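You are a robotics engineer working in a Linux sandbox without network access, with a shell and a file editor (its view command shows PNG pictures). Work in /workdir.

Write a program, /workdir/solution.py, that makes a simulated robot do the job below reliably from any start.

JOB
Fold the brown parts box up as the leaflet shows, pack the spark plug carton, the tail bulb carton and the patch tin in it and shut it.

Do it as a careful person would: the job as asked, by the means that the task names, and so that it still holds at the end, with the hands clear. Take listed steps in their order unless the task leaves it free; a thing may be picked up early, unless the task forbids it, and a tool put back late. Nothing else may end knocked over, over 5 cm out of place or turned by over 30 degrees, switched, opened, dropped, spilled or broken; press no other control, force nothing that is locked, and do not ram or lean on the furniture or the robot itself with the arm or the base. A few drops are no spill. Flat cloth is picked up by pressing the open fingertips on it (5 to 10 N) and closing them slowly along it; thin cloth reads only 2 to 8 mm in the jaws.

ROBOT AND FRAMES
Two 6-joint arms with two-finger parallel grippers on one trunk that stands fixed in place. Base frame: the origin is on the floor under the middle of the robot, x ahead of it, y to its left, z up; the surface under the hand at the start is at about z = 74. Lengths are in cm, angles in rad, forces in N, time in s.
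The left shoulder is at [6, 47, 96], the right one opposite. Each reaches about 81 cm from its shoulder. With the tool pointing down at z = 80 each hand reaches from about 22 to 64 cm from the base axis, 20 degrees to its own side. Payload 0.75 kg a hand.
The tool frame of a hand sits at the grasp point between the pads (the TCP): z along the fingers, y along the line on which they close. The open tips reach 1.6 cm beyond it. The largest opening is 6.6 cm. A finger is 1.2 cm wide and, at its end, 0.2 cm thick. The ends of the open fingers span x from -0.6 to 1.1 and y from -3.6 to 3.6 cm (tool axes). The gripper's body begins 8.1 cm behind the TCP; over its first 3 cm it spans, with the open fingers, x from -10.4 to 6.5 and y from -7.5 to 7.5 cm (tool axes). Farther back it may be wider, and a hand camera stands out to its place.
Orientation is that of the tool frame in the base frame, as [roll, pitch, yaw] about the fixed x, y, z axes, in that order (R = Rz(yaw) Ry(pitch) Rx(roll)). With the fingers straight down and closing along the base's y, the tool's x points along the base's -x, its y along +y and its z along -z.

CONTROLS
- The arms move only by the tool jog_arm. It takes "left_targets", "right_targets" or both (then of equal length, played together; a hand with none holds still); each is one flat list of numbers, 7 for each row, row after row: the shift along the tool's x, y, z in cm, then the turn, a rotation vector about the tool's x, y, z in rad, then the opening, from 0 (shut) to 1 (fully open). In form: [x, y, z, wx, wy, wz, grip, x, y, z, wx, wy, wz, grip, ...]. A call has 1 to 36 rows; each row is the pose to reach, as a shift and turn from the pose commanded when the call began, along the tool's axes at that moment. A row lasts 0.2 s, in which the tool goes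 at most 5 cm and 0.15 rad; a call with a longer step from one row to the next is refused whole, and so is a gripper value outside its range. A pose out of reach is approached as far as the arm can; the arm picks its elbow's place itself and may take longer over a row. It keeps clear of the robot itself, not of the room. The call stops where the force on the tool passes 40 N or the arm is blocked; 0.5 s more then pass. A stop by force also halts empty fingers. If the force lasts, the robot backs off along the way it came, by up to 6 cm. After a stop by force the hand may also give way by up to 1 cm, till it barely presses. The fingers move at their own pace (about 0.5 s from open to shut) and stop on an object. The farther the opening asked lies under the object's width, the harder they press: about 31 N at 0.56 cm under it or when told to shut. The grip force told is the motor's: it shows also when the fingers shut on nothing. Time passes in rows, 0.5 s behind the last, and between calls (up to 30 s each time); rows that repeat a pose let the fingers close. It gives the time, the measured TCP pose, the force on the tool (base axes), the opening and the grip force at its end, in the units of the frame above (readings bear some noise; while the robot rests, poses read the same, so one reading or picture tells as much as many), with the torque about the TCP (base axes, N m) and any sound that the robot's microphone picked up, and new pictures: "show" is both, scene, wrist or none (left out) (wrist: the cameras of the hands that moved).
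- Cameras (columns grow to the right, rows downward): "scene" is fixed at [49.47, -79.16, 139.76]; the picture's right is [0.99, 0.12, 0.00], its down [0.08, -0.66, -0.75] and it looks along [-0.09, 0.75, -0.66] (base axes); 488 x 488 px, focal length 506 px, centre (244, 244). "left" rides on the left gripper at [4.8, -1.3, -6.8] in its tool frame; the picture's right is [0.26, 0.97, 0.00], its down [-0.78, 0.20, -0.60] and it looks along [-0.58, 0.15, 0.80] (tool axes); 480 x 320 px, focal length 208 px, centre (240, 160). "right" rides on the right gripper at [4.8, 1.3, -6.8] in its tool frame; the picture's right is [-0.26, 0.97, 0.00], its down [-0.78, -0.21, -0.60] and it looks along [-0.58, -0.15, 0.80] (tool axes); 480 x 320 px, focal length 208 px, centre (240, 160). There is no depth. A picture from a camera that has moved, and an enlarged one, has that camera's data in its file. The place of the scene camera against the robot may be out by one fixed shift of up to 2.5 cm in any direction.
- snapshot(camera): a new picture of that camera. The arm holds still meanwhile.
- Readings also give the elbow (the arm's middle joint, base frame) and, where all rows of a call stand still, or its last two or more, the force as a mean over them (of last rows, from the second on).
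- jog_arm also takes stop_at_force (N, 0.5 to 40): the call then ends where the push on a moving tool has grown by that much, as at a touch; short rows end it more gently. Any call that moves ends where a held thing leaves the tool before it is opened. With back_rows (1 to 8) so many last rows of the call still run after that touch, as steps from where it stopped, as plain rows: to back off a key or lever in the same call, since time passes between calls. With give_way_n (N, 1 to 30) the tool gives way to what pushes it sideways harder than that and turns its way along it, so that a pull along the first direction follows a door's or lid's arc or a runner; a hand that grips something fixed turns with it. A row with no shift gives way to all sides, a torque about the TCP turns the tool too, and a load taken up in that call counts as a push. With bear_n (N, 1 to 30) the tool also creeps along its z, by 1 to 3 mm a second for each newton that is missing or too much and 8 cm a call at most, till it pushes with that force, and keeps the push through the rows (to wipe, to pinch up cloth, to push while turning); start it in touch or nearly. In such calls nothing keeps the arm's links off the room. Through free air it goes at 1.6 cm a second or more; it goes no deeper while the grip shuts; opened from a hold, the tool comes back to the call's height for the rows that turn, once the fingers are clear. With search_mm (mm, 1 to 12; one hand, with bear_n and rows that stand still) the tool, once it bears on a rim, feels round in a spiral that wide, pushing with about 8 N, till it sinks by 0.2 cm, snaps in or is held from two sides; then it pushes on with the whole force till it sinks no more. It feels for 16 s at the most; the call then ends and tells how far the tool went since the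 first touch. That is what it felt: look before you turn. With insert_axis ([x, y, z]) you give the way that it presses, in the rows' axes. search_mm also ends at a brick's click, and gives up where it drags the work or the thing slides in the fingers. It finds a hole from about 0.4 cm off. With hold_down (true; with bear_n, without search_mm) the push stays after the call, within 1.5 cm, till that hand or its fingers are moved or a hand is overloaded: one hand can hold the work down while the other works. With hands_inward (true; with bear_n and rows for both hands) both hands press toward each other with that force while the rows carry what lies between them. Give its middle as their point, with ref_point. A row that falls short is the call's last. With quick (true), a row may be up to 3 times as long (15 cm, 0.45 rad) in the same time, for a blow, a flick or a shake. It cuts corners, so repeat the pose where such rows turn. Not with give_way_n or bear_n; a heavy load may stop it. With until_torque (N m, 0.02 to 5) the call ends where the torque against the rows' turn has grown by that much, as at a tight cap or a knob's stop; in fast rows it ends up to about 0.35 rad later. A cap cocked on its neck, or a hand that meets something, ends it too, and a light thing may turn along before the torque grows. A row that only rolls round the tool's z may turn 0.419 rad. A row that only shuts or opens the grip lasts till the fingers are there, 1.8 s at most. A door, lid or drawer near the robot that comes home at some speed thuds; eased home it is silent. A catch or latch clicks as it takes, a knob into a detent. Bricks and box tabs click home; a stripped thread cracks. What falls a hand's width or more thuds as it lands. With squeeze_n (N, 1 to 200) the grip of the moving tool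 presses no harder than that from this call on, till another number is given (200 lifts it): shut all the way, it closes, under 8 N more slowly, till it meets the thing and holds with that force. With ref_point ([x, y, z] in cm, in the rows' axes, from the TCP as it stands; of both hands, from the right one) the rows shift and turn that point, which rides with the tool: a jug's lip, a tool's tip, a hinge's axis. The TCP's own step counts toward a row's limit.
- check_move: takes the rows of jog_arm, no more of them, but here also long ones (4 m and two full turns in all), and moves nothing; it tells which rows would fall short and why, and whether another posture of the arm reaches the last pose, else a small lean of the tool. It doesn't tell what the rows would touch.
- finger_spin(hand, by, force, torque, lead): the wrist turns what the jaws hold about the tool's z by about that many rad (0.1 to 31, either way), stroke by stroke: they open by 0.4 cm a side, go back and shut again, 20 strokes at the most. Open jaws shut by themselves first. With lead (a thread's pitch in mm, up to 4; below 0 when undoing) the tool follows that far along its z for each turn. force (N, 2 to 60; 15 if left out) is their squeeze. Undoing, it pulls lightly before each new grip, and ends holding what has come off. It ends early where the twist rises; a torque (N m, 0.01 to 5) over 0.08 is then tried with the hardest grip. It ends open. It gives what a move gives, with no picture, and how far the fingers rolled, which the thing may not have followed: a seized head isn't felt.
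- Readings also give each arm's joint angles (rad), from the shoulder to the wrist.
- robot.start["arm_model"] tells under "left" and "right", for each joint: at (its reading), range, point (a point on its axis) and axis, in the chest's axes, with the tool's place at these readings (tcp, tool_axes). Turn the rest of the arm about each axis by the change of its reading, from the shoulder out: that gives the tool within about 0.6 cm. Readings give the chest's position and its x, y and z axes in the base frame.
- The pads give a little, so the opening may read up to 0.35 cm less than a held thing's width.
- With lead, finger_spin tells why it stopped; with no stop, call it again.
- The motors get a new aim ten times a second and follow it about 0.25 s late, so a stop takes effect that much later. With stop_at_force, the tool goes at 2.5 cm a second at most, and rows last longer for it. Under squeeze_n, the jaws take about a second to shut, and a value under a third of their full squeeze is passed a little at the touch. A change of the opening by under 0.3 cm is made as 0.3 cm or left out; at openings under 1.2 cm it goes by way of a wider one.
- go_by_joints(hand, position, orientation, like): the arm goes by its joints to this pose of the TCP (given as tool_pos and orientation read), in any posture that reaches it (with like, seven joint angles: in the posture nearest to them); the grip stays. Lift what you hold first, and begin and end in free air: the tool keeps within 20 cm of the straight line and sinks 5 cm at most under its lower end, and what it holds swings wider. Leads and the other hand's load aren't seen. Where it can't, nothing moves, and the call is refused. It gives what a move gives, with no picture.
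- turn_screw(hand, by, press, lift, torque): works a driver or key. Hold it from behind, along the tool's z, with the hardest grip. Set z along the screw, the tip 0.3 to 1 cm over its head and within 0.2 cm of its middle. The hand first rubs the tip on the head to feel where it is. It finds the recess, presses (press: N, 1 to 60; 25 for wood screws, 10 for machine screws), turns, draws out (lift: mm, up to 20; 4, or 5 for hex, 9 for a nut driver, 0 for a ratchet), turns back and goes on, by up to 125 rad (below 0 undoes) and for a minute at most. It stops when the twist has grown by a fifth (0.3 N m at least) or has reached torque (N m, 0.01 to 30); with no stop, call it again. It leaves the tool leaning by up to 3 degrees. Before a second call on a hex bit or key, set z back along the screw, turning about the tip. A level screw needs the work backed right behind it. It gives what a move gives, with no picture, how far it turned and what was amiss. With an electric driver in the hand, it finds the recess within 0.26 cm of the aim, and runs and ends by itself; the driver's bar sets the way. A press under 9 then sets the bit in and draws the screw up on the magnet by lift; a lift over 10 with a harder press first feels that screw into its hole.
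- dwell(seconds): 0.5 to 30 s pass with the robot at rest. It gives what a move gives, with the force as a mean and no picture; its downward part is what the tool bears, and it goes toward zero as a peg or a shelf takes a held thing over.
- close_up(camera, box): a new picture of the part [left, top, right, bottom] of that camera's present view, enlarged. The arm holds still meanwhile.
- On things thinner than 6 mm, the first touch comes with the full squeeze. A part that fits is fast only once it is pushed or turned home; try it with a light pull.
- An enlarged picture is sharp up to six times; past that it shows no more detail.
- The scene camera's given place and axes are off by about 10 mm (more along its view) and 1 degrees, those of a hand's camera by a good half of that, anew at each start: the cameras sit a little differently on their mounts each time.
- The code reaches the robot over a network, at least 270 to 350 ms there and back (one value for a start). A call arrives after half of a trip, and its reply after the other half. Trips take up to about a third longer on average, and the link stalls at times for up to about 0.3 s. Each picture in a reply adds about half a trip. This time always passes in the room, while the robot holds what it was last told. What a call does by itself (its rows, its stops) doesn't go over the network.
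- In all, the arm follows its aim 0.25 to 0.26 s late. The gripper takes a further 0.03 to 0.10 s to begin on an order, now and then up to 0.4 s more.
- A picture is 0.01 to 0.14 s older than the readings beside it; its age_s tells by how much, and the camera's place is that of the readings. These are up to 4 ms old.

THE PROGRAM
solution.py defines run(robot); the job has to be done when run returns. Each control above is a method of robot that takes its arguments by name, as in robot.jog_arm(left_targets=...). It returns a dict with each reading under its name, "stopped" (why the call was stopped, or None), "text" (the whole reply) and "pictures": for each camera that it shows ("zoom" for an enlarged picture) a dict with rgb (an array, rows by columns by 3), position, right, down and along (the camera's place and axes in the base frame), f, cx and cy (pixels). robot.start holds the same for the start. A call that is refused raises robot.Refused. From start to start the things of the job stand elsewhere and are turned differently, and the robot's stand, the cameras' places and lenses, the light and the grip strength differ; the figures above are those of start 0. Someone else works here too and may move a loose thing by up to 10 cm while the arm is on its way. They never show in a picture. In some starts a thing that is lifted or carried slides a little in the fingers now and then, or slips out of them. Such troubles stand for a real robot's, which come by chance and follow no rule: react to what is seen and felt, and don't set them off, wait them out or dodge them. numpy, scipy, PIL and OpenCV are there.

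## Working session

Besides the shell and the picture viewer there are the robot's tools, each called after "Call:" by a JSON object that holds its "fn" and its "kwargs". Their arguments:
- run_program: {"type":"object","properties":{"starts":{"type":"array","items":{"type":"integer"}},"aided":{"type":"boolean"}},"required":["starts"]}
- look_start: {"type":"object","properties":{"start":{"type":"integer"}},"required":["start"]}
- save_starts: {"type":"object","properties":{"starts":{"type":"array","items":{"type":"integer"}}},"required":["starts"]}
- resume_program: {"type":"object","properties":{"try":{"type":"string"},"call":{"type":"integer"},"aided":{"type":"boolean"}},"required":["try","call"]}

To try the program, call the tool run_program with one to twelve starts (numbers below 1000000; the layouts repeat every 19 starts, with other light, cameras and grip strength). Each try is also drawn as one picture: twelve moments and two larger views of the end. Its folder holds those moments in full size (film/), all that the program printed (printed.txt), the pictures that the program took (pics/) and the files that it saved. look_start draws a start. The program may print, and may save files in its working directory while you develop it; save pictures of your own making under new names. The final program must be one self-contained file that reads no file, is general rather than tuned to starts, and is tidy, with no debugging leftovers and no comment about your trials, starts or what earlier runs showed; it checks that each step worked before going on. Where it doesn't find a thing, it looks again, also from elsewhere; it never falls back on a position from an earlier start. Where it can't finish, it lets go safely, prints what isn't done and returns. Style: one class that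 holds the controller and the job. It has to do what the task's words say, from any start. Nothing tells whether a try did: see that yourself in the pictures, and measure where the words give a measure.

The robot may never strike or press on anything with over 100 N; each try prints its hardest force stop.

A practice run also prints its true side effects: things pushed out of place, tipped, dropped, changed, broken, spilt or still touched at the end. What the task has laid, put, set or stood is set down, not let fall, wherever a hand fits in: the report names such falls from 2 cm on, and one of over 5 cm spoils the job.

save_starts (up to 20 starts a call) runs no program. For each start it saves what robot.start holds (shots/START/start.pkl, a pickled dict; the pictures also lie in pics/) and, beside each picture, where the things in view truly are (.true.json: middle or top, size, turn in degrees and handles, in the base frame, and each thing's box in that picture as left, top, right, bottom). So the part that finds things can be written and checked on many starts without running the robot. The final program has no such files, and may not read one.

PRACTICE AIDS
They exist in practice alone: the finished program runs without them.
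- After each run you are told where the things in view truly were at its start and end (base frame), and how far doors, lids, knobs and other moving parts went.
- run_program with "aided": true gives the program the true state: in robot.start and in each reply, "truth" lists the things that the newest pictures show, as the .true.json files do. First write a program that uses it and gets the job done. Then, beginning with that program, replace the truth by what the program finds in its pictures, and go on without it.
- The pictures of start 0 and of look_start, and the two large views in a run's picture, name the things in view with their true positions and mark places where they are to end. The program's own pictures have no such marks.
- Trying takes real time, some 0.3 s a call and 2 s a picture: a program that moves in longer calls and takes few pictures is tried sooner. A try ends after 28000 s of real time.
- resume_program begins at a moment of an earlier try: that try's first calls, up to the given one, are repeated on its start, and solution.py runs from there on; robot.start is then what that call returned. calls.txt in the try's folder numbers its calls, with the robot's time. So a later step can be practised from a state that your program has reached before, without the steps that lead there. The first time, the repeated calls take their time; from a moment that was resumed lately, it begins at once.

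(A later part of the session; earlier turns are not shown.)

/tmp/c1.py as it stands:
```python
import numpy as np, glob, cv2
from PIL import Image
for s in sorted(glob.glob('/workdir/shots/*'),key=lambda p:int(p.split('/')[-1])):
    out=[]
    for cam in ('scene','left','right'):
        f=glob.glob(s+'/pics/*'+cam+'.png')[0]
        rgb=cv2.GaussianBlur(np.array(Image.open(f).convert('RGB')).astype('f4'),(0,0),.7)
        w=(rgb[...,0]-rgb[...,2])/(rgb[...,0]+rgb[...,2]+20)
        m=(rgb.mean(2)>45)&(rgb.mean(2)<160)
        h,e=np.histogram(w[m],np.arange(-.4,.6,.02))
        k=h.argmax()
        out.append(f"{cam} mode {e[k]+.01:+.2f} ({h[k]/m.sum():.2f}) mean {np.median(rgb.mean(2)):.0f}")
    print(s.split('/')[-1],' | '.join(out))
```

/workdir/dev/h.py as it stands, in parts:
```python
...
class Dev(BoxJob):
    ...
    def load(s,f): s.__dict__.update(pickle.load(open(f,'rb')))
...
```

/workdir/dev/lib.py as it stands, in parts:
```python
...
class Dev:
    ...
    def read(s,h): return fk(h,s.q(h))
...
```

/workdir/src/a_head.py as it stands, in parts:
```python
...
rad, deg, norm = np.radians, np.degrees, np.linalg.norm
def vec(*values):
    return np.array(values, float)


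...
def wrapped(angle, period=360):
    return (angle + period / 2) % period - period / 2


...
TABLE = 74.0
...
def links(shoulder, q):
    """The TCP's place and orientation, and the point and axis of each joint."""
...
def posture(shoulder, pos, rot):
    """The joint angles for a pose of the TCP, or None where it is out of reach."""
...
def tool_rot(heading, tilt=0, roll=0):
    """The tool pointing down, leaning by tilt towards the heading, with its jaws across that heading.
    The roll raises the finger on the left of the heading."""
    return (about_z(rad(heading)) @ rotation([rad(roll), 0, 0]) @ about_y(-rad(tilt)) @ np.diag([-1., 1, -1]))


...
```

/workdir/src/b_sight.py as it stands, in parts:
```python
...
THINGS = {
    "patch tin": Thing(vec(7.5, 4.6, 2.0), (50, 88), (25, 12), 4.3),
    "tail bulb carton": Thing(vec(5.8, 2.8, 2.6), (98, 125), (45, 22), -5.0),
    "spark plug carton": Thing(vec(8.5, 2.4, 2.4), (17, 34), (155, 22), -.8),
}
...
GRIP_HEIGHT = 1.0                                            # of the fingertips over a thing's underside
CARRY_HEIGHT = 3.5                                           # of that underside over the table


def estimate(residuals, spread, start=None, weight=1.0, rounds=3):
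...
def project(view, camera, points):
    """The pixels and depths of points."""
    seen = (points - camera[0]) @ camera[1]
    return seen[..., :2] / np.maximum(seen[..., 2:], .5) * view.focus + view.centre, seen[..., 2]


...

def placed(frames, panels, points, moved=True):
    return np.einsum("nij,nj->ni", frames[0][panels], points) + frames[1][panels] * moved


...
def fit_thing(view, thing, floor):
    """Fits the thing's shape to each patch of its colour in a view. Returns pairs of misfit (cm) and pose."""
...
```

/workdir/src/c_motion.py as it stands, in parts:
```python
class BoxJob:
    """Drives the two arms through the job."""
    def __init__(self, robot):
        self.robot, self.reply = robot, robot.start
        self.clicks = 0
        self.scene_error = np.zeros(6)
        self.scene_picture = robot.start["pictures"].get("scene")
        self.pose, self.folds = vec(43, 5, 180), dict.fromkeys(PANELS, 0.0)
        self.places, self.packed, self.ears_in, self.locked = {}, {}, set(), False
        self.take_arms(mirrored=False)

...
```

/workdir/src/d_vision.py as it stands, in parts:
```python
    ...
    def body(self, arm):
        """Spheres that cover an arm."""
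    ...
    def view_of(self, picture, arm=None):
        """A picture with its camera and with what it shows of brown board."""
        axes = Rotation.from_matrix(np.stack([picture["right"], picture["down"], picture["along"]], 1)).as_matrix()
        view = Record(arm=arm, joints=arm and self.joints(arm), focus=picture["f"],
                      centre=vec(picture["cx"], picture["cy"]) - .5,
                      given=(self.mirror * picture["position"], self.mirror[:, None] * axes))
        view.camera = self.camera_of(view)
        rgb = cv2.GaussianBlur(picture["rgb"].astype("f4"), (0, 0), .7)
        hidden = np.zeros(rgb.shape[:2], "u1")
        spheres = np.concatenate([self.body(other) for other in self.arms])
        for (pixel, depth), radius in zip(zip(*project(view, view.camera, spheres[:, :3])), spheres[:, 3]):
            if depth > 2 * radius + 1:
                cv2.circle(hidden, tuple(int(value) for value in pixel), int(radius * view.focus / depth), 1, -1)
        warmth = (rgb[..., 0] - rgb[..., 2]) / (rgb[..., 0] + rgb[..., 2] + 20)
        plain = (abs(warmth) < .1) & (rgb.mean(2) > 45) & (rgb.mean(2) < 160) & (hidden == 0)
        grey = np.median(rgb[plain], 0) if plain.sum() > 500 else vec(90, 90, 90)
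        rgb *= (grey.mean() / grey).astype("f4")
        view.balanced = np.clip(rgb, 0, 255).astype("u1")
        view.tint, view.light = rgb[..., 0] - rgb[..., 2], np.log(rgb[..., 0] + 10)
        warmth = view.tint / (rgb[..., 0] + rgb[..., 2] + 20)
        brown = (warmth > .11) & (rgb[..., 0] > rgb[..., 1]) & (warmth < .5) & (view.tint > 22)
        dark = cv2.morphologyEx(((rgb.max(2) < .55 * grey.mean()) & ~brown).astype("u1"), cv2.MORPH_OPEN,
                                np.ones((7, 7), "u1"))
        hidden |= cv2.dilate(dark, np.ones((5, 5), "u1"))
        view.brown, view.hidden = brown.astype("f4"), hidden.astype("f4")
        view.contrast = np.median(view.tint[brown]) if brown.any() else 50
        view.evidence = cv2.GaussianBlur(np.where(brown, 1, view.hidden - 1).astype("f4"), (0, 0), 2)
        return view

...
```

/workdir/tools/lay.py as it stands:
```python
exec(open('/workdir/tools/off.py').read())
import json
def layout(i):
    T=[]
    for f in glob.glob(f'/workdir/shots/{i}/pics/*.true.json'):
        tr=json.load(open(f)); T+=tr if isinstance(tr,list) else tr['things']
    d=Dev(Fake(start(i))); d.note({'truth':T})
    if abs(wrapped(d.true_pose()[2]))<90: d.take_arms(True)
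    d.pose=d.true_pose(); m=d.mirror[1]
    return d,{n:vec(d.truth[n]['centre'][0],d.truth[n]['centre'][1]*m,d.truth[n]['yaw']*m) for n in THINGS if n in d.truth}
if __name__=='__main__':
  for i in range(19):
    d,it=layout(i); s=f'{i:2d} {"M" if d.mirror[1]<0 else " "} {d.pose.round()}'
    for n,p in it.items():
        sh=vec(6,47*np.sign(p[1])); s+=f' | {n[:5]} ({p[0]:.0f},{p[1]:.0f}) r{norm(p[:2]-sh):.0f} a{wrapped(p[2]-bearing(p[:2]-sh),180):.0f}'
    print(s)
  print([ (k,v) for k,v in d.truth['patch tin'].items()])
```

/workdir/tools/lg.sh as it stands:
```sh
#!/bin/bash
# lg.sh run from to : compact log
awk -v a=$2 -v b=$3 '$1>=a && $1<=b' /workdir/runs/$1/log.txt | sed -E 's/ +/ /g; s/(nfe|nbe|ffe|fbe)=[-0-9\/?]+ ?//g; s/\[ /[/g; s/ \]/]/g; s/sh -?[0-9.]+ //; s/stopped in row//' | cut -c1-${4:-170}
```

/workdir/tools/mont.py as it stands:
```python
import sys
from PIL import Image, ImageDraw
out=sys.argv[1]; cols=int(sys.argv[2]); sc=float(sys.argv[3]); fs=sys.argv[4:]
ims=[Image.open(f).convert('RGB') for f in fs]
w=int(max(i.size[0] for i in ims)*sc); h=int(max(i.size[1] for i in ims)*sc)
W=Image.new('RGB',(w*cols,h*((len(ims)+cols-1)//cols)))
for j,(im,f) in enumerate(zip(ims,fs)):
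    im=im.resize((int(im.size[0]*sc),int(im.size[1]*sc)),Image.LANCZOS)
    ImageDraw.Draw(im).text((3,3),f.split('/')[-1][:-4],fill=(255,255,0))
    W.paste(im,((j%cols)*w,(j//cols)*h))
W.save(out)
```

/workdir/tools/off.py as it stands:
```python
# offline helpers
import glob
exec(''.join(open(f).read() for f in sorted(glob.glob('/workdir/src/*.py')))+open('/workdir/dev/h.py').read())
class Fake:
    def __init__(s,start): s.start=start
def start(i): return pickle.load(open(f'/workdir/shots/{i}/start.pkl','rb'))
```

View /tmp/m.png

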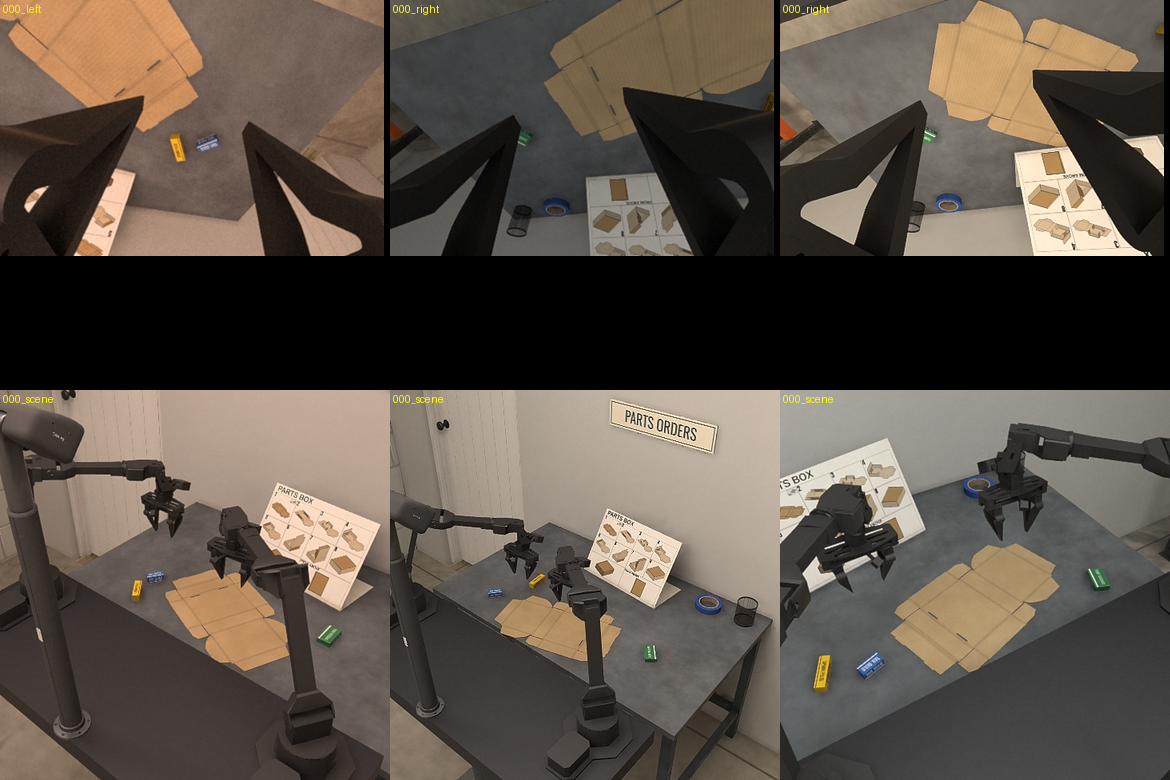

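```bash
cd /workdir; cp -r src /tmp/src_092; python3 - <<'E'
import re
p='src/b_sight.py'; s=open(p).read()
s=s.replace('''def placed(frames, panels, points, moved=True):''','''def warmth(rgb):
    return (rgb[..., 0] - rgb[..., 2]) / (rgb[..., 0] + rgb[..., 2] + 20)


def table_colour(picture):
    """The colour that a camera gives the grey table, which is cooler than the board and brighter than the arms."""
    points = np.array([(x, y, TABLE) for x in range(22, 56) for y in range(-45, 46)])
    axes = np.stack([picture["right"], picture["down"], picture["along"]], 1)
    lens = Record(focus=picture["f"], centre=vec(picture["cx"], picture["cy"]))
    pixels = project(lens, (picture["position"], axes), points)[0].astype(int)
    pixels = pixels[((pixels >= 0) & (pixels < picture["rgb"].shape[1::-1])).all(1)]
    colours = cv2.blur(picture["rgb"].astype("f4"), (3, 3))[pixels[:, 1], pixels[:, 0]]
    colours = colours[warmth(colours) < np.percentile(warmth(colours), 20) + .1]
    return np.median(colours[colours.mean(1) >= np.percentile(colours.mean(1), 40)], 0)


def placed(frames, panels, points, moved=True):''')
open(p,'w').write(s)
p='src/c_motion.py'; s=open(p).read()
s=s.replace('''        self.scene_picture = robot.start["pictures"].get("scene")
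''','''        self.scene_picture = robot.start["pictures"].get("scene")
        self.gains = {name: GREY / table_colour(picture) for name, picture in robot.start["pictures"].items()}
''')
open(p,'w').write(s)
p='src/d_vision.py'; s=open(p).read()
s=s.replace('''rgb = cv2.GaussianBlur(picture["rgb"].astype("f4"), (0, 0), .7)''','''rgb = cv2.GaussianBlur(picture["rgb"].astype("f4"), (0, 0), .7) * self.gains[arm.name if arm else "scene"]''')
s=s.replace('''        warmth = (rgb[..., 0] - rgb[..., 2]) / (rgb[..., 0] + rgb[..., 2] + 20)
        plain = (abs(warmth) < .1)''','''        plain = (abs(warmth(rgb)) < .1)''')
s=s.replace('''        warmth = view.tint / (rgb[..., 0] + rgb[..., 2] + 20)
        brown = (warmth > .11) & (rgb[..., 0] > rgb[..., 1]) & (warmth < .5) & (view.tint > 22)''','''        brown = (warmth(rgb) > .11) & (warmth(rgb) < .5) & (rgb[..., 0] > rgb[..., 1]) & (view.tint > 22)''')
open(p,'w').write(s)
p='src/b_sight.py'; s=open(p).read()
s=s.replace('''CARRY_HEIGHT = 3.5 ''','''GREY = 100                                                   # the level to which the table is brought in a picture
CARRY_HEIGHT = 3.5 ''')
s=s.replace('''GREY = 100                                                   # the level to which the table is brought in a picture
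CARRY_HEIGHT = 3.5                                           # of that underside over the table
''','''CARRY_HEIGHT = 3.5                                           # of that underside over the table
GREY = 100                                                   # the level to which the table is brought in a picture
''')
open(p,'w').write(s)
E
cat > /tmp/c4.py <<'E'
exec(open('/workdir/tools/off.py').read())
rows=[]
for s in sorted(int(p.split('/')[-1]) for p in glob.glob('/workdir/shots/*')):
    st=start(s); d=BoxJob(Fake(st))
    for name,arm in (('scene',None),('left',d.arms[0]),('right',d.arms[1])):
        p=st['pictures'][name]; v=d.view_of(p,arm); rgb=p['rgb']*d.gains[name]
        b=np.median(rgb[cv2.erode(v.brown,np.ones((5,5)))>0],0)
        rows.append((s,name,table_colour(p).round(),b.round(),warmth(b),b.mean()))
for cam in (('scene',),('left','right')):
    R=[r for r in rows if r[1] in cam]
    for k in (4,5): print(cam,np.percentile([r[k] for r in R],[0,1,5,25,50,75,95,99,100]).round(3))
    print(np.percentile([r[2].mean() for r in R],[0,1,5,25,50,75,95,99,100]).round(3))
    R.sort(key=lambda r:r[5]); print(*R[:3],*R[-3:],sep='\n'); R.sort(key=lambda r:r[4]); print(*R[:3],*R[-3:],sep='\n')
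E
python3 /tmp/c4.py; cat tools/v2.py; ls tools
```

```text
('scene',) [0.18 0.21 0.21 0.22 0.23 0.23 0.23 0.23 0.24]
('scene',) [134.36 134.62 137.   140.11 144.63 147.83 151.98 155.54 157.57]
[ 75.    87.17  91.7   99.17 104.   109.83 118.97 123.74 153.33]
(529, 'scene', array([109., 113., 110.], dtype=float32), array([164., 136., 103.], dtype=float32), np.float32(0.21137752), np.float32(134.3644))
(540, 'scene', array([116., 120., 119.], dtype=float32), array([164., 137., 102.], dtype=float32), np.float32(0.21909797), np.float32(134.5064))
(567, 'scene', array([109., 110., 107.], dtype=float32), array([164., 137., 104.], dtype=float32), np.float32(0.20865577), np.float32(134.77274))
(558, 'scene', array([87., 90., 88.], dtype=float32), array([189., 157., 115.], dtype=float32), np.float32(0.22828504), np.float32(154.0815))
(501, 'scene', array([94., 94., 93.], dtype=float32), array([192., 160., 118.], dtype=float32), np.float32(0.22517386), np.float32(156.59709))
(539, 'scene', array([88., 93., 94.], dtype=float32), array([195., 160., 118.], dtype=float32), np.float32(0.23214309), np.float32(157.56694))
(528, 'scene', array([155., 153., 152.], dtype=float32), array([165., 149., 111.], dtype=float32), np.float32(0.18429792), np.float32(141.62016))
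(569, 'scene', array([114., 107., 102.], dtype=float32), array([169., 143., 108.], dtype=float32), np.float32(0.20535491), np.float32(139.71324))
(531, 'scene', array([108., 116., 112.], dtype=float32), array([164., 137., 104.], dtype=float32), np.float32(0.20739941), np.float32(134.94028))
(13, 'scene', array([86., 87., 86.], dtype=float32), array([185., 153., 111.], dtype=float32), np.float32(0.23317862), np.float32(149.46928))
(23, 'scene', array([93., 97., 96.], dtype=float32), array([183., 151., 109.], dtype=float32), np.float32(0.23469727), np.float32(147.55205))
(55, 'scene', array([73., 76., 76.], dtype=float32), array([184., 151., 110.], dtype=float32), np.float32(0.23713233), np.float32(148.22935))
('left', 'right') [0.19 0.2  0.22 0.23 0.23 0.23 0.23 0.24 0.24]
('left', 'right') [130.52 133.41 138.01 142.57 145.69 148.36 152.75 157.05 159.86]
[ 68.    86.48  90.67  99.75 103.67 110.67 120.33 123.97 130.  ]
(24, 'left', array([100., 102., 101.], dtype=float32), array([161., 133.,  97.], dtype=float32), np.float32(0.23248918), np.float32(130.51595))
(12, 'right', array([107., 110., 108.], dtype=float32), array([161., 134.,  98.], dtype=float32), np.float32(0.22565554), np.float32(131.1236))
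(516, 'left', array([97., 99., 98.], dtype=float32), array([165., 136.,  98.], dtype=float32), np.float32(0.23508462), np.float32(133.16954))
(549, 'right', array([88., 92., 92.], dtype=float32), array([194., 160., 118.], dtype=float32), np.float32(0.2302481), np.float32(157.15271))
(55, 'right', array([110., 110., 108.], dtype=float32), array([194., 162., 120.], dtype=float32), np.float32(0.22168505), np.float32(158.5713))
(7, 'right', array([ 98., 100.,  99.], dtype=float32), array([196., 163., 120.], dtype=float32), np.float32(0.22705972), np.float32(159.85567))
(550, 'right', array([113., 108., 102.], dtype=float32), array([182., 155., 120.], dtype=float32), np.float32(0.19288924), np.float32(152.36021))
(37, 'right', array([102., 101.,  99.], dtype=float32), array([180., 152., 116.], dtype=float32), np.float32(0.20290561), np.float32(149.50916))
(18, 'right', array([102., 102.,  98.], dtype=float32), array([174., 148., 112.], dtype=float32), np.float32(0.20294498), np.float32(144.3372))
(526, 'left', array([88., 90., 94.], dtype=float32), array([183., 151., 109.], dtype=float32), np.float32(0.23797937), np.float32(147.40398))
(542, 'right', array([67., 68., 69.], dtype=float32), array([176., 145., 104.], dtype=float32), np.float32(0.23881954), np.float32(141.62863))
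(564, 'left', array([101., 105., 112.], dtype=float32), array([175., 145., 103.], dtype=float32), np.float32(0.23903476), np.float32(140.89915))
_n=__name__; __name__='x'
exec(open('/workdir/tools/ds.py').read())
for r in sys.argv[1:]:
    for L in looks(r):
        name=L.sought[0] if L.sought else None
        t=time.time(); folds={**L.true,name:L.prev[name]} if name else L.true
        f=BoxJob.fit_box(L.d,L.views,L.ppose,folds,name)
        bad={n:(round(f.folds[n]),L.true[n]) for n in PANELS if abs(f.folds[n]-L.true[n])>3 and n!=name}
        print(r,L.n,name,*(('true',L.true[name],'old',L.est[name],'new %.0f +-%.1f'%(f.folds[name],f.fold_doubt[name]),'***' if abs(f.folds[name]-L.true[name])>3 else '') if name else ()),'share %.2f sup %d'%(f.share,f.support),(f.pose-L.pose).round(1),bad,'%.1fs'%(time.time()-t),flush=True)
at.py
b1.py
b2.py
br.py
c1.py
c2.py
ds.py
fit1.py
fit2.py
fit3.py
fit4.py
fit5.py
fr.py
fr.sh
fr2.py
geom.py
it1.py
it2.py
last.sh
lay.py
lg.sh
mk.sh
mkds.py
mock.py
mont.py
off.py
ov.py
p1.py
post.py
r1.py
r2.py
r3.py
r4.py
r5.py
rect.py
t1.py
t2.py
t3.py
t4.py
t5.py
top.py
v1.py
v2.py
v3.py
```

```bash
cd /workdir; nproc; cat tools/it2.py | head -40; export OMP_NUM_THREADS=1 OPENBLAS_NUM_THREADS=1; time (for s in 38 43 48 55; do python3 tools/v2.py 092_start$s > /tmp/v2_$s.txt 2>&1 & done; wait); grep -h '\*\*\*' /tmp/v2_*.txt | cut -c1-170; cat /tmp/v2_{38,43,48,55}.txt | wc -l;  cat /tmp/v2_{38,43,48,55}.txt | grep -o 'share [0-9.]*' | sort | awk '{print $2}' | head -20 | tr '\n' ' '
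```

```text
2
__name__='x'
exec(open('/workdir/tools/lay.py').read()); exec(open('/workdir/tools/c1.py').read())
ims=[]
n='patch tin'; thing=THINGS[n]
for i in (0,3,4,10,12,15):
    d,it=layout(i); st=start(i); v=d.view_of(st['pictures']['scene']); p=it[n]
    px,dep=project(v,v.camera,vec(p[0],p[1],75)); h=int(7*v.focus/dep)
    hue, saturation, value = cv2.split(cv2.cvtColor(v.balanced, cv2.COLOR_RGB2HSV))
    mask = (thing.hue[0] <= hue) & (hue <= thing.hue[1]) & (saturation > thing.vivid) & (np.ptp(v.balanced, 2) > 22)
    for im in (v.balanced,np.dstack([mask*255,v.hidden*255,v.balanced[...,2]]).astype('u1')):
        c=cv2.getRectSubPix(im,(2*h,2*h),tuple(px.round())); ims.append(cv2.resize(c,(200,200),interpolation=cv2.INTER_NEAREST))
mont(ims,6)
092_start38 552 near wing true 92.0 old 104.0 new 104 +-6.0 *** share 1.00 sup 183 [-0.  0.  0.] {} 2.1s
092_start43 402 near wing true 0.0 old -3.0 new -3 +-3.2 *** share 1.00 sup 169 [-0.  -0.1 -0. ] {} 2.0s
092_start43 450 far wing true 28.0 old 24.0 new 24 +-2.8 *** share 0.96 sup 123 [-0.  0. -0.] {} 2.0s
092_start43 470 far wing true 90.0 old 93.0 new 93 +-1.1 *** share 0.98 sup 104 [ 0. -0. -0.] {} 1.9s
092_start55 470 front true 34.0 old 41.0 new 41 +-3.5 *** share 0.95 sup 126 [-0. -0.  0.] {'far back ear': (92, 88.0)} 3.3s
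092_start55 552 far wing true 19.0 old 13.0 new 15 +-3.7 *** share 0.99 sup 138 [0. 0. 0.] {} 2.0s
092_start55 778 back true 88.0 old 85.0 new 84 +-2.6 *** share 1.00 sup 97 [-0.  0. -0.] {} 1.8s
252
0.60 0.64 0.72 0.80 0.81 0.84 0.85 0.87 0.88 0.89 0.89 0.90 0.91 0.91 0.91 0.91 0.91 0.91 0.92 0.92 
real	1m54.039s
user	3m44.306s
sys	0m0.593s
```

```bash
cd /workdir; export OMP_NUM_THREADS=1 OPENBLAS_NUM_THREADS=1; cat > /tmp/c5.py <<'E'
exec(open('/workdir/tools/off.py').read())
import json
S=sorted(int(p.split('/')[-1]) for p in glob.glob('/workdir/shots/*'))[int(sys.argv[1])::2]
n=0
for s in S:
    st=start(s); d=BoxJob(Fake(st))
    T={}
    for cam in ('scene','left','right'):
        t=json.load(open(f'/workdir/shots/{s}/pics/000_{cam}.true.json')); t=t if isinstance(t,list) else t.get('things',t)
        T[cam]={x['name']:x for x in t}
    allT={**T['left'],**T['right'],**T['scene']}
    for cam,arm in (('scene',None),('left',d.arms[0]),('right',d.arms[1])):
        v=d.view_of(st['pictures'][cam],arm)
        for name in THINGS:
            fits=sorted(fit_thing(v,THINGS[name],0),key=lambda f:f[0]); t=allT.get(name); n+=1
            if not fits or fits[0][0]>.3:
                if cam=='scene' and name in T[cam]: print(s,cam,name,'MISS',[round(f[0],2) for f in fits])
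            elif t is None or norm(fits[0][1][:2]-t['centre'][:2])>(6 if cam=='scene' else 7) or abs(wrapped(fits[0][1][2]-t['yaw'],180))>20: print(s,cam,name,'FALSE',round(fits[0][0],2),fits[0][1].round(1),t and (t['centre'],t['yaw']), name in T[cam])
print(n)
E
(python3 /tmp/c5.py 0 > /tmp/c5a.txt 2>&1 & python3 /tmp/c5.py 1 > /tmp/c5b.txt 2>&1; wait); cat /tmp/c5a.txt /tmp/c5b.txt | sort -n | cut -c1-150
```

```text
1 scene spark plug carton MISS [np.float64(0.56)]
3 scene spark plug carton MISS [np.float64(0.34)]
4 scene spark plug carton MISS [np.float64(0.35)]
4 scene tail bulb carton MISS [np.float64(0.48)]
7 scene patch tin MISS []
7 scene spark plug carton MISS [np.float64(0.39)]
8 scene spark plug carton MISS [np.float64(0.32)]
9 right patch tin FALSE 0.22 [ 45.2 -42.8  46.8] ([43.3, -35.9, 75.0], -130.0) True
10 left tail bulb carton FALSE 0.3 [42.5 39.3 -1.9] ([40.6, 37.1, 75.3], -39.0) True
11 scene spark plug carton MISS []
14 right tail bulb carton FALSE 0.29 [50.3 32.9 58.7] ([51.5, 30.6, 75.3], -46.0) True
16 right spark plug carton FALSE 0.3 [64.  25.2 99.5] ([65.5, 31.8, 75.2], -155.0) True
16 scene patch tin MISS [np.float64(0.31)]
24 scene spark plug carton FALSE 0.27 [25.7 43.1 56.8] ([29.0, 36.7, 75.2], -131.0) True
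24 scene tail bulb carton FALSE 0.3 [51.2 49.7 42.9] ([54.2, 43.1, 75.3], -140.0) True
27 scene spark plug carton MISS [np.float64(0.3)]
29 scene patch tin MISS [np.float64(0.35)]
32 scene spark plug carton MISS [np.float64(0.35)]
32 scene tail bulb carton MISS []
44 scene patch tin MISS [np.float64(0.35)]
46 scene spark plug carton MISS [np.float64(0.41)]
50 scene spark plug carton MISS [np.float64(0.35)]
52 scene spark plug carton MISS [np.float64(0.35)]
55 scene spark plug carton MISS []
501 scene patch tin MISS [np.float64(0.62)]
506 scene spark plug carton MISS []
507 scene spark plug carton MISS [np.float64(0.36)]
508 scene spark plug carton MISS [np.float64(0.55)]
510 right patch tin FALSE 0.27 [ 50.8 -23.6  36.4] ([58.2, -23.3, 75.0], 128.0) True
513 scene spark plug carton MISS [np.float64(0.35)]
516 scene spark plug carton MISS []
516 scene tail bulb carton MISS [np.float64(0.35)]
518 scene spark plug carton MISS [np.float64(0.36)]
519 scene tail bulb carton MISS [np.float64(0.36)]
521 scene spark plug carton MISS []
521 scene tail bulb carton FALSE 0.29 [47.6 27.3 82.2] ([47.7, 28.5, 75.3], -175.0) True
524 scene spark plug carton FALSE 0.28 [ 40.   42.9 111.4] ([37.9, 43.3, 75.2], -113.0) True
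525 scene spark plug carton MISS [np.float64(0.31)]
526 scene patch tin FALSE 0.17 [ 38.9 -24.2  35.3] ([43.4, -30.0, 75.0], -143.0) True
532 scene spark plug carton MISS [np.float64(2.14)]
532 scene tail bulb carton MISS []
534 scene spark plug carton MISS []
538 scene spark plug carton MISS []
538 scene tail bulb carton MISS []
540 scene tail bulb carton FALSE 0.28 [ 48.6  27.9 160.2] ([47.7, 28.5, 75.3], -175.0) True
541 right spark plug carton FALSE 0.28 [ 59.2  26.7 161.3] ([57.2, 31.6, 75.2], 135.0) True
542 scene patch tin MISS []
549 scene tail bulb carton MISS [np.float64(0.36)]
551 scene patch tin MISS [np.float64(0.34)]
551 scene spark plug carton FALSE 0.27 [33.2 22.2 27.4] ([34.9, 30.4, 75.2], -156.0) True
551 scene tail bulb carton FALSE 0.21 [ 48.4  22.1 149.2] ([50.9, 29.5, 75.3], -24.0) True
557 scene spark plug carton MISS [np.float64(0.35)]
561 scene spark plug carton FALSE 0.25 [52.8 29.2  8.9] ([59.0, 29.3, 75.2], 5.0) True
562 scene spark plug carton MISS []
562 scene tail bulb carton FALSE 0.25 [67.6 26.4 62.5] ([64.9, 19.1, 75.3], 61.0) True
566 scene spark plug carton MISS []
567 right patch tin FALSE 0.3 [ 53.1 -23.6  40.7] ([58.2, -23.3, 75.0], 128.0) True
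571 right tail bulb carton FALSE 0.26 [ 76.8 -39.6  -3.5] ([44.2, 29.4, 75.3], 157.0) True
573 scene spark plug carton MISS []
574 scene spark plug carton MISS [np.float64(0.46)]
576 scene patch tin MISS []
577 scene patch tin MISS []
577 scene spark plug carton MISS [np.float64(0.51)]
578 scene spark plug carton MISS [np.float64(0.35)]
578 scene tail bulb carton MISS [np.float64(0.31)]
579 scene patch tin MISS []
581 scene spark plug carton MISS []
583 scene tail bulb carton MISS []
584 scene spark plug carton MISS [np.float64(0.91)]
585 scene spark plug carton MISS [np.float64(0.32)]
587 scene spark plug carton MISS [np.float64(0.35)]
590 scene patch tin MISS []
592 scene spark plug carton MISS [np.float64(0.85)]
594 scene spark plug carton MISS [np.float64(0.38)]
595 scene tail bulb carton FALSE 0.3 [58.3 34.4 51.7] ([57.8, 36.0, 75.3], 88.0) True
596 scene patch tin MISS [np.float64(0.76)]
596 scene spark plug carton MISS [np.float64(1.02)]
597 scene spark plug carton MISS []
597 scene tail bulb carton FALSE 0.18 [45.2 22.3 13. ] ([47.7, 28.5, 75.3], -175.0) True
639
648
```

```bash
cd /workdir; cat > /tmp/c6.py <<'E'
import json,glob,numpy as np
P={}
for f in glob.glob('/workdir/shots/*/pics/000_*.true.json'):
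    t=json.load(open(f)); t=t if isinstance(t,list) else t.get('things',t)
    for x in t:
        if 'centre' in x: P.setdefault(x['name'],[]).append(x['centre'])
for n,p in P.items():
    p=np.array(p)
    if 'ear' not in n and 'wing' not in n: print(n,len(p),p.min(0),p.max(0),np.abs(p[:,1]).min())
E
python3 /tmp/c6.py; cat dev/x2.py; cat dev/x3.py; tools/lg.sh 092_start48 0 75 170 | head -40
```

```text
brown parts box 429 [39.2 -5.8 74.1] [47.3 20.7 74.1] 0.1
spark plug carton 429 [27.4 29.3 75.2] [69.8 51.9 75.2] 29.3
tail bulb carton 429 [35.6 19.1 75.3] [64.9 47.  75.3] 19.1
patch tin 429 [ 27.2 -42.8  75. ] [ 58.2 -21.5  75. ] 21.5
brown parts box right side 348 [28.1 -6.8 74.1] [56.2 25.2 74.1] 0.1
brown parts box inner wall 351 [ 31.1 -21.6  74.1] [55.4 36.3 74.1] 12.7
brown parts box back wall 414 [ 34.4 -11.5  74.1] [47.2 11.5 74.1] 0.0
brown parts box wall top 396 [ 32.6 -18.8  74.1] [54.  33.5 74.1] 10.0
brown parts box front wall 393 [ 34.  -16.   74.1] [52.5 30.7 74.1] 7.4
brown parts box lid 429 [ 28.2 -20.4  74.1] [49.4 21.  74.1] 0.1
brown parts box left side 216 [29.4 -7.5 74.1] [57.8 18.  74.1] 1.2
brown parts box lid flap 318 [ 22.3 -29.   74.1] [54.1 30.  74.1] 6.3
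def run(robot):
    d=Dev(robot)
    if d.steps('calibrate clear_table fold_sides fold_ears fold_front fold_lid_flaps raise_back pack shut'): d.finish()
def run(robot):
    d=resumed(robot,'077_start11','pack'); d.folds['near wing']=90
    if d.steps('shut'): d.finish()
 0 == calibrate t=0
 7 look () moved 0.7 pose [42.9 3. 164.8] err [-1.56 0.01 -0.23] share 0.76 [31] 
 45 look () moved 0.5 pose [42.7 2.6 164.7] err [-1.76 -0.44 -0.28] share 0.65 [16, 18, 18] 
 45 WITHDRAW box(44.5,3.0,165)t0
 50 look () moved 0.0 pose [42.7 2.6 164.7] err [-1.75 -0.43 -0.28] share 0.65 [20, 18, 18] 
 61 look () moved 0.7 pose [42.9 3. 164.8] err [-1.59 -0. -0.21] share 0.73 [28, 29, 29] 
```

```bash
cd /workdir; tools/lg.sh 092_start48 60 140 170 | head; ls runs/092_start48/pics | grep -E 'zoom.png|scene.png' | head -14; cd runs/092_start48/pics; python3 /workdir/tools/mont.py /tmp/m.png 3 0.7 $(ls | grep -E 'zoom.png|scene.png' | sed -n '2p;4p;6p;7p;8p;9p')
```

```text
 61 look () moved 0.7 pose [42.9 3. 164.8] err [-1.59 -0. -0.21] share 0.73 [28, 29, 29] 
 99 look () moved 0.5 pose [42.7 2.6 164.7] err [-1.75 -0.43 -0.29] share 0.65 [19, 18, 18] 
 99 done calibrate box(44.5,3.0,165)t0
 99 saved calibrate
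 99 == clear_table t=189
100 spot patch tin None (array([52.3, 36. , 136.7]), array([-0.47, 0.23]), -4)
100 spot tail bulb carton None (array([40.1, -37.1, 38.9]), array([-0.52, 0.04]), 0)
100 spot spark plug carton None (array([58.5, -29.5, -2.7]), array([-0.46, -0.16]), 2)
104 spot tail bulb carton left (array([40.1, -37. , 39.]), array([-0.5 , 0.11]), 0)
113 carry tail bulb carton True [44. -47. 180.] true ([44.5, 47.1, 75.3], 0.0, 0)
000_scene.png
002_scene.png
003_zoom.png
006_scene.png
007_zoom.png
008_zoom.png
009_zoom.png
052_zoom.png
053_scene.png
056_zoom.png
057_zoom.png
058_scene.png
061_zoom.png
064_scene.png
```

View /tmp/m.png

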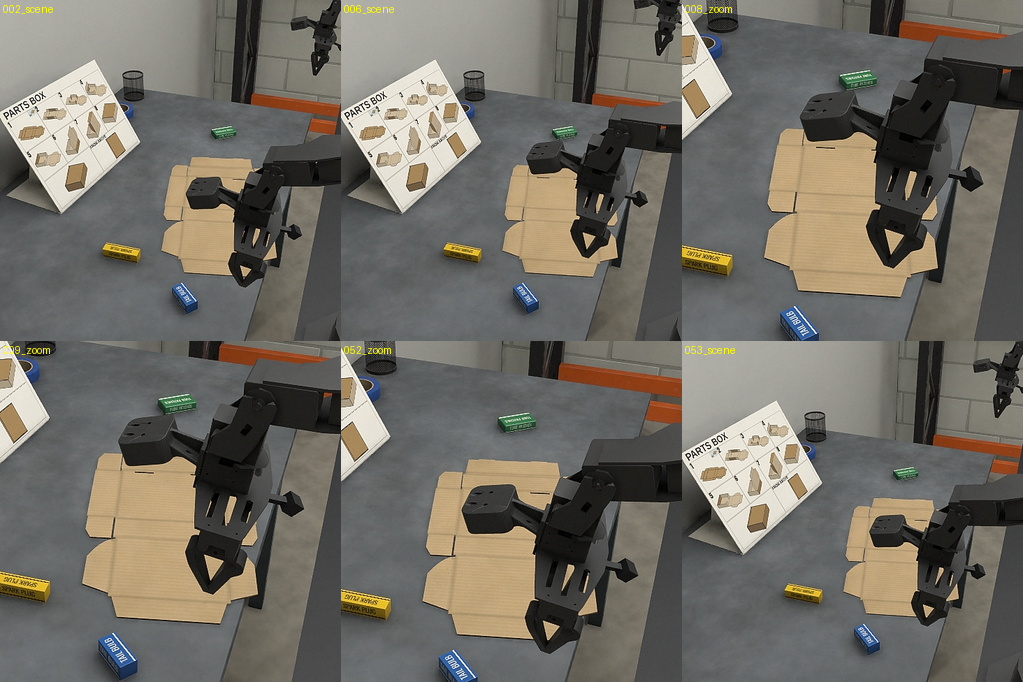

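```bash
cd /workdir; cat > /tmp/c7.py <<'E'
exec(open('/workdir/tools/off.py').read())
S=sorted(int(p.split('/')[-1]) for p in glob.glob('/workdir/shots/*'))
cams=np.array([start(s)['pictures']['scene']['position'] for s in S])
for s,c in sorted(zip(S,cams),key=lambda t:t[0]%19)[::4]: print(s%19,c.round(),end='; ')
print()
d=BoxJob(Fake(start(0)))
pts=np.array([(x,y,76) for x in range(28,58,3) for y in range(-30,25,3)],float)
def hid(sph,c):
    D=pts-c; L=norm(D,axis=1); D=D/L[:,None]; t=((sph[:,:3]-c)@D.T).clip(0,L)
    return (norm(c+t[...,None]*D-sph[:,None,:3],axis=2)<sph[:,3:]).any(0).mean()
def spheres(arm,pos,rot):
    q=posture(arm.shoulder,pos,rot)
    if q is None: return None,None
    d.measured=lambda a: links(a.shoulder,q); return d.body(arm),q
for x,y,z,hd,tilt in [(27,46,98,0,10),(27,46,104,0,10),(27,46,110,0,10),(22,46,98,0,10),(22,46,92,0,10),(20,46,92,0,0),(22,46,90,0,-10),(20,46,98,0,0),(22,38,98,-30,10),(20,34,96,-45,10),(18,32,92,-50,0),(22,56,98,30,10),(18,60,96,50,10),(16,62,92,55,0),(27,46,90,0,10),(24,46,88,0,0)]:
    res=[]
    for arm in d.arms:
        sph,q=spheres(arm,vec(x,y*arm.side,z),tool_rot(hd*arm.side,tilt))
        if sph is None: break
        res.append(sph)
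    else:
        h=np.array([hid(np.concatenate(res),c) for c in cams]); print((x,y,z,hd,tilt),q.round(2),'hidden mean %.2f'%h.mean(),np.percentile(h,[50,75,90,95,100]).round(2))
E
python3 /tmp/c7.py
```

```text
0 [ 49. -79. 140.]; 0 [ 32. -83. 133.]; 1 [   9. -105.  167.]; 1 [  8. -80. 137.]; 2 [ 24. 150. 173.]; 2 [-53. -90. 179.]; 3 [ 24. -64. 146.]; 4 [ 18. -63. 143.]; 4 [ 18. -69. 135.]; 5 [ -26. -160.  207.]; 5 [ 20. -61. 144.]; 6 [ 34.  71. 140.]; 6 [ -1.  46. 151.]; 7 [ 28.  79. 158.]; 7 [-39. -44. 176.]; 8 [ 37. -56. 166.]; 8 [ 13. -72. 143.]; 8 [  26. -104.  165.]; 9 [-32. -50. 225.]; 9 [ 47.  68. 155.]; 10 [ 42.  65. 147.]; 10 [ 30.  88. 172.]; 11 [ 22. -76. 140.]; 11 [  26. -102.  167.]; 12 [ 16. -83. 139.]; 13 [-14. 139. 172.]; 13 [  3. -54. 191.]; 14 [ 37. -56. 150.]; 14 [ 34. -69. 133.]; 15 [-21.  36. 156.]; 15 [ 19. -78. 146.]; 16 [ 34. -54. 145.]; 17 [ 24. -72. 138.]; 17 [ 31. -74. 136.]; 18 [ 17. -57. 149.]; 18 [ 48.  72. 155.]; 
(27, 46, 98, 0, 10) [ 0.06 -0.59  2.38 -0.01  1.18  0.06] hidden mean 0.22 [0.18 0.35 0.59 0.65 0.84]
(27, 46, 104, 0, 10) [ 0.06 -0.61  2.19 -0.01  1.39  0.06] hidden mean 0.27 [0.24 0.43 0.66 0.69 0.96]
(27, 46, 110, 0, 10) [ 0.06 -0.6   1.98 -0.01  1.58  0.06] hidden mean 0.25 [0.19 0.36 0.62 0.8  0.95]
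(22, 46, 98, 0, 10) [ 0.08 -0.79  2.49 -0.01  1.28  0.08] hidden mean 0.13 [0.08 0.19 0.34 0.49 0.73]
(22, 46, 92, 0, 10) [ 0.08 -0.73  2.66 -0.02  1.03  0.09] hidden mean 0.08 [0.03 0.11 0.23 0.32 0.63]
(20, 46, 92, 0, 0) [ 0.07 -0.66  2.62  0.    1.18  0.07] hidden mean 0.09 [0.03 0.11 0.25 0.36 0.71]
(22, 46, 90, 0, -10) [ 0.05 -0.38  2.53  0.01  1.17  0.05] hidden mean 0.13 [0.05 0.19 0.38 0.51 0.91]
(20, 46, 98, 0, 0) [ 0.07 -0.73  2.45  0.    1.43  0.07] hidden mean 0.13 [0.07 0.18 0.38 0.51 0.78]
(22, 38, 98, -30, 10) [ 0.51 -0.7   2.44  0.    1.22 -0.01] hidden mean 0.15 [0.09 0.22 0.35 0.48 0.59]
(20, 34, 96, -45, 10) [ 0.74 -0.65  2.48  0.01  1.13 -0.05] hidden mean 0.10 [0.06 0.17 0.24 0.34 0.48]
(18, 32, 92, -50, 0) [ 0.9  -0.44  2.49  0.    1.1   0.02] hidden mean 0.08 [0.05 0.13 0.23 0.29 0.46]
(22, 56, 98, 30, 10) [-0.51 -0.7   2.44 -0.    1.22  0.01] hidden mean 0.08 [0.   0.04 0.32 0.48 0.93]
(18, 60, 96, 50, 10) [-0.81 -0.71  2.51 -0.01  1.16  0.06] hidden mean 0.04 [0.   0.   0.08 0.38 0.66]
(16, 62, 92, 55, 0) [-0.98 -0.49  2.52  0.    1.11 -0.02] hidden mean 0.04 [0.   0.   0.05 0.39 0.75]
(27, 46, 90, 0, 10) [ 0.06 -0.46  2.59 -0.01  0.84  0.07] hidden mean 0.13 [0.06 0.19 0.34 0.49 0.79]
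(24, 46, 88, 0, 0) [ 0.06 -0.39  2.61  0.    0.93  0.06] hidden mean 0.10 [0.03 0.15 0.28 0.43 0.76]
```

```bash
cd /workdir; cat >> /tmp/c7.py <<'E'
print()
C=[(22,46,92,0,10),(19,33,94,-48,5),(27,46,98,0,10),(27,46,112,0,10),(22,56,96,30,10),(20,40,91,-25,5),(20,52,91,20,5)]
H=np.array([[[hid(spheres(arm,vec(x,y*arm.side,z),tool_rot(hd*arm.side,t))[0],c) for x,y,z,hd,t in C] for arm in d.arms] for c in cams])
for use in ([0],[0,1],[0,1,3],[0,1,4],[0,1,6],[1,6],[0,1,2,3,4,5,6]):
    h=H[:,:,use].min(2).sum(1); print(use,'%.3f'%h.mean(),np.percentile(h,[50,75,90,95,100]).round(2))
h=H[:,:,[0,1,6]].min(2).sum(1)
for i in np.argsort(-h)[:14]: print(S[i],cams[i].round(),H[i].max(0).round(2),round(h[i],2))
dist=norm(cams-(42,0,74),axis=1); print([(S[i],int(dist[i]),int(start(S[i])['pictures']['scene']['f'])) for i in np.argsort(-dist)[:14]])
print([(S[i],cams[i].round().tolist()) for i in np.argsort(cams[:,0])[:14]])
el=deg(np.arcsin((cams[:,2]-74)/dist)); print([(S[i],int(el[i])) for i in np.argsort(el)[:8]],[(S[i],int(el[i])) for i in np.argsort(el)[-8:]])
E
python3 /tmp/c7.py | tail -25
```

```text
[0] 0.079 [0.03 0.11 0.23 0.32 0.63]
[0, 1] 0.054 [0.   0.07 0.18 0.27 0.45]
[0, 1, 3] 0.044 [0.   0.07 0.15 0.21 0.34]
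[0, 1, 4] 0.040 [0.   0.02 0.15 0.27 0.45]
[0, 1, 6] 0.033 [0.   0.01 0.13 0.23 0.45]
[1, 6] 0.034 [0.   0.01 0.13 0.25 0.45]
[0, 1, 2, 3, 4, 5, 6] 0.023 [0.   0.01 0.08 0.13 0.32]
575 [-21. 135. 172.] [0.63 0.45 0.54 0.06 0.74 0.59 0.57] 0.45
537 [-18. 134. 175.] [0.52 0.44 0.65 0.13 0.63 0.48 0.43] 0.43
591 [-53. -90. 179.] [0.37 0.4  0.41 0.34 0.53 0.32 0.49] 0.37
13 [-14. 139. 172.] [0.55 0.36 0.56 0.12 0.7  0.52 0.48] 0.36
571 [  8. -80. 137.] [0.63 0.33 0.69 0.11 0.78 0.52 0.39] 0.33
24 [ -26. -160.  207.] [0.36 0.32 0.53 0.28 0.45 0.34 0.32] 0.32
561 [ -79. -110.  217.] [0.28 0.35 0.3  0.26 0.38 0.26 0.32] 0.28
23 [-99. -97. 216.] [0.23 0.24 0.25 0.25 0.38 0.16 0.34] 0.23
593 [-65. -78. 184.] [0.21 0.25 0.27 0.27 0.43 0.15 0.35] 0.21
526 [  7. 108. 156.] [0.33 0.27 0.68 0.26 0.35 0.32 0.18] 0.18
582 [   9. -114.  153.] [0.35 0.16 0.55 0.08 0.5  0.29 0.27] 0.16
552 [  10. -110.  160.] [0.24 0.16 0.6  0.18 0.29 0.23 0.15] 0.15
547 [  12. -110.  160.] [0.19 0.15 0.59 0.23 0.24 0.19 0.13] 0.13
501 [-93. -94. 229.] [0.13 0.28 0.19 0.21 0.25 0.15 0.19] 0.13
[(501, 225, 670), (23, 222, 670), (24, 218, 670), (561, 216, 670), (12, 183, 670), (515, 181, 670), (572, 181, 670), (50, 180, 670), (524, 180, 670), (541, 179, 670), (13, 179, 670), (536, 178, 670), (579, 178, 670), (537, 178, 670)]
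[(23, [-99.0, -97.0, 216.0]), (501, [-93.0, -94.0, 229.0]), (561, [-79.0, -110.0, 217.0]), (593, [-65.0, -78.0, 184.0]), (591, [-53.0, -90.0, 179.0]), (50, [-51.0, 89.0, 201.0]), (503, [-39.0, -65.0, 213.0]), (539, [-39.0, -44.0, 176.0]), (500, [-36.0, -82.0, 202.0]), (522, [-32.0, -50.0, 225.0]), (6, [-28.0, -81.0, 208.0]), (12, [-28.0, 72.0, 227.0]), (24, [-26.0, -160.0, 207.0]), (536, [-24.0, 99.0, 207.0])]
[(572, 32), (40, 32), (596, 32), (13, 33), (515, 33), (575, 33), (582, 33), (537, 34)] [(578, 58), (566, 58), (522, 59), (594, 59), (599, 59), (564, 59), (545, 60), (553, 68)]
```

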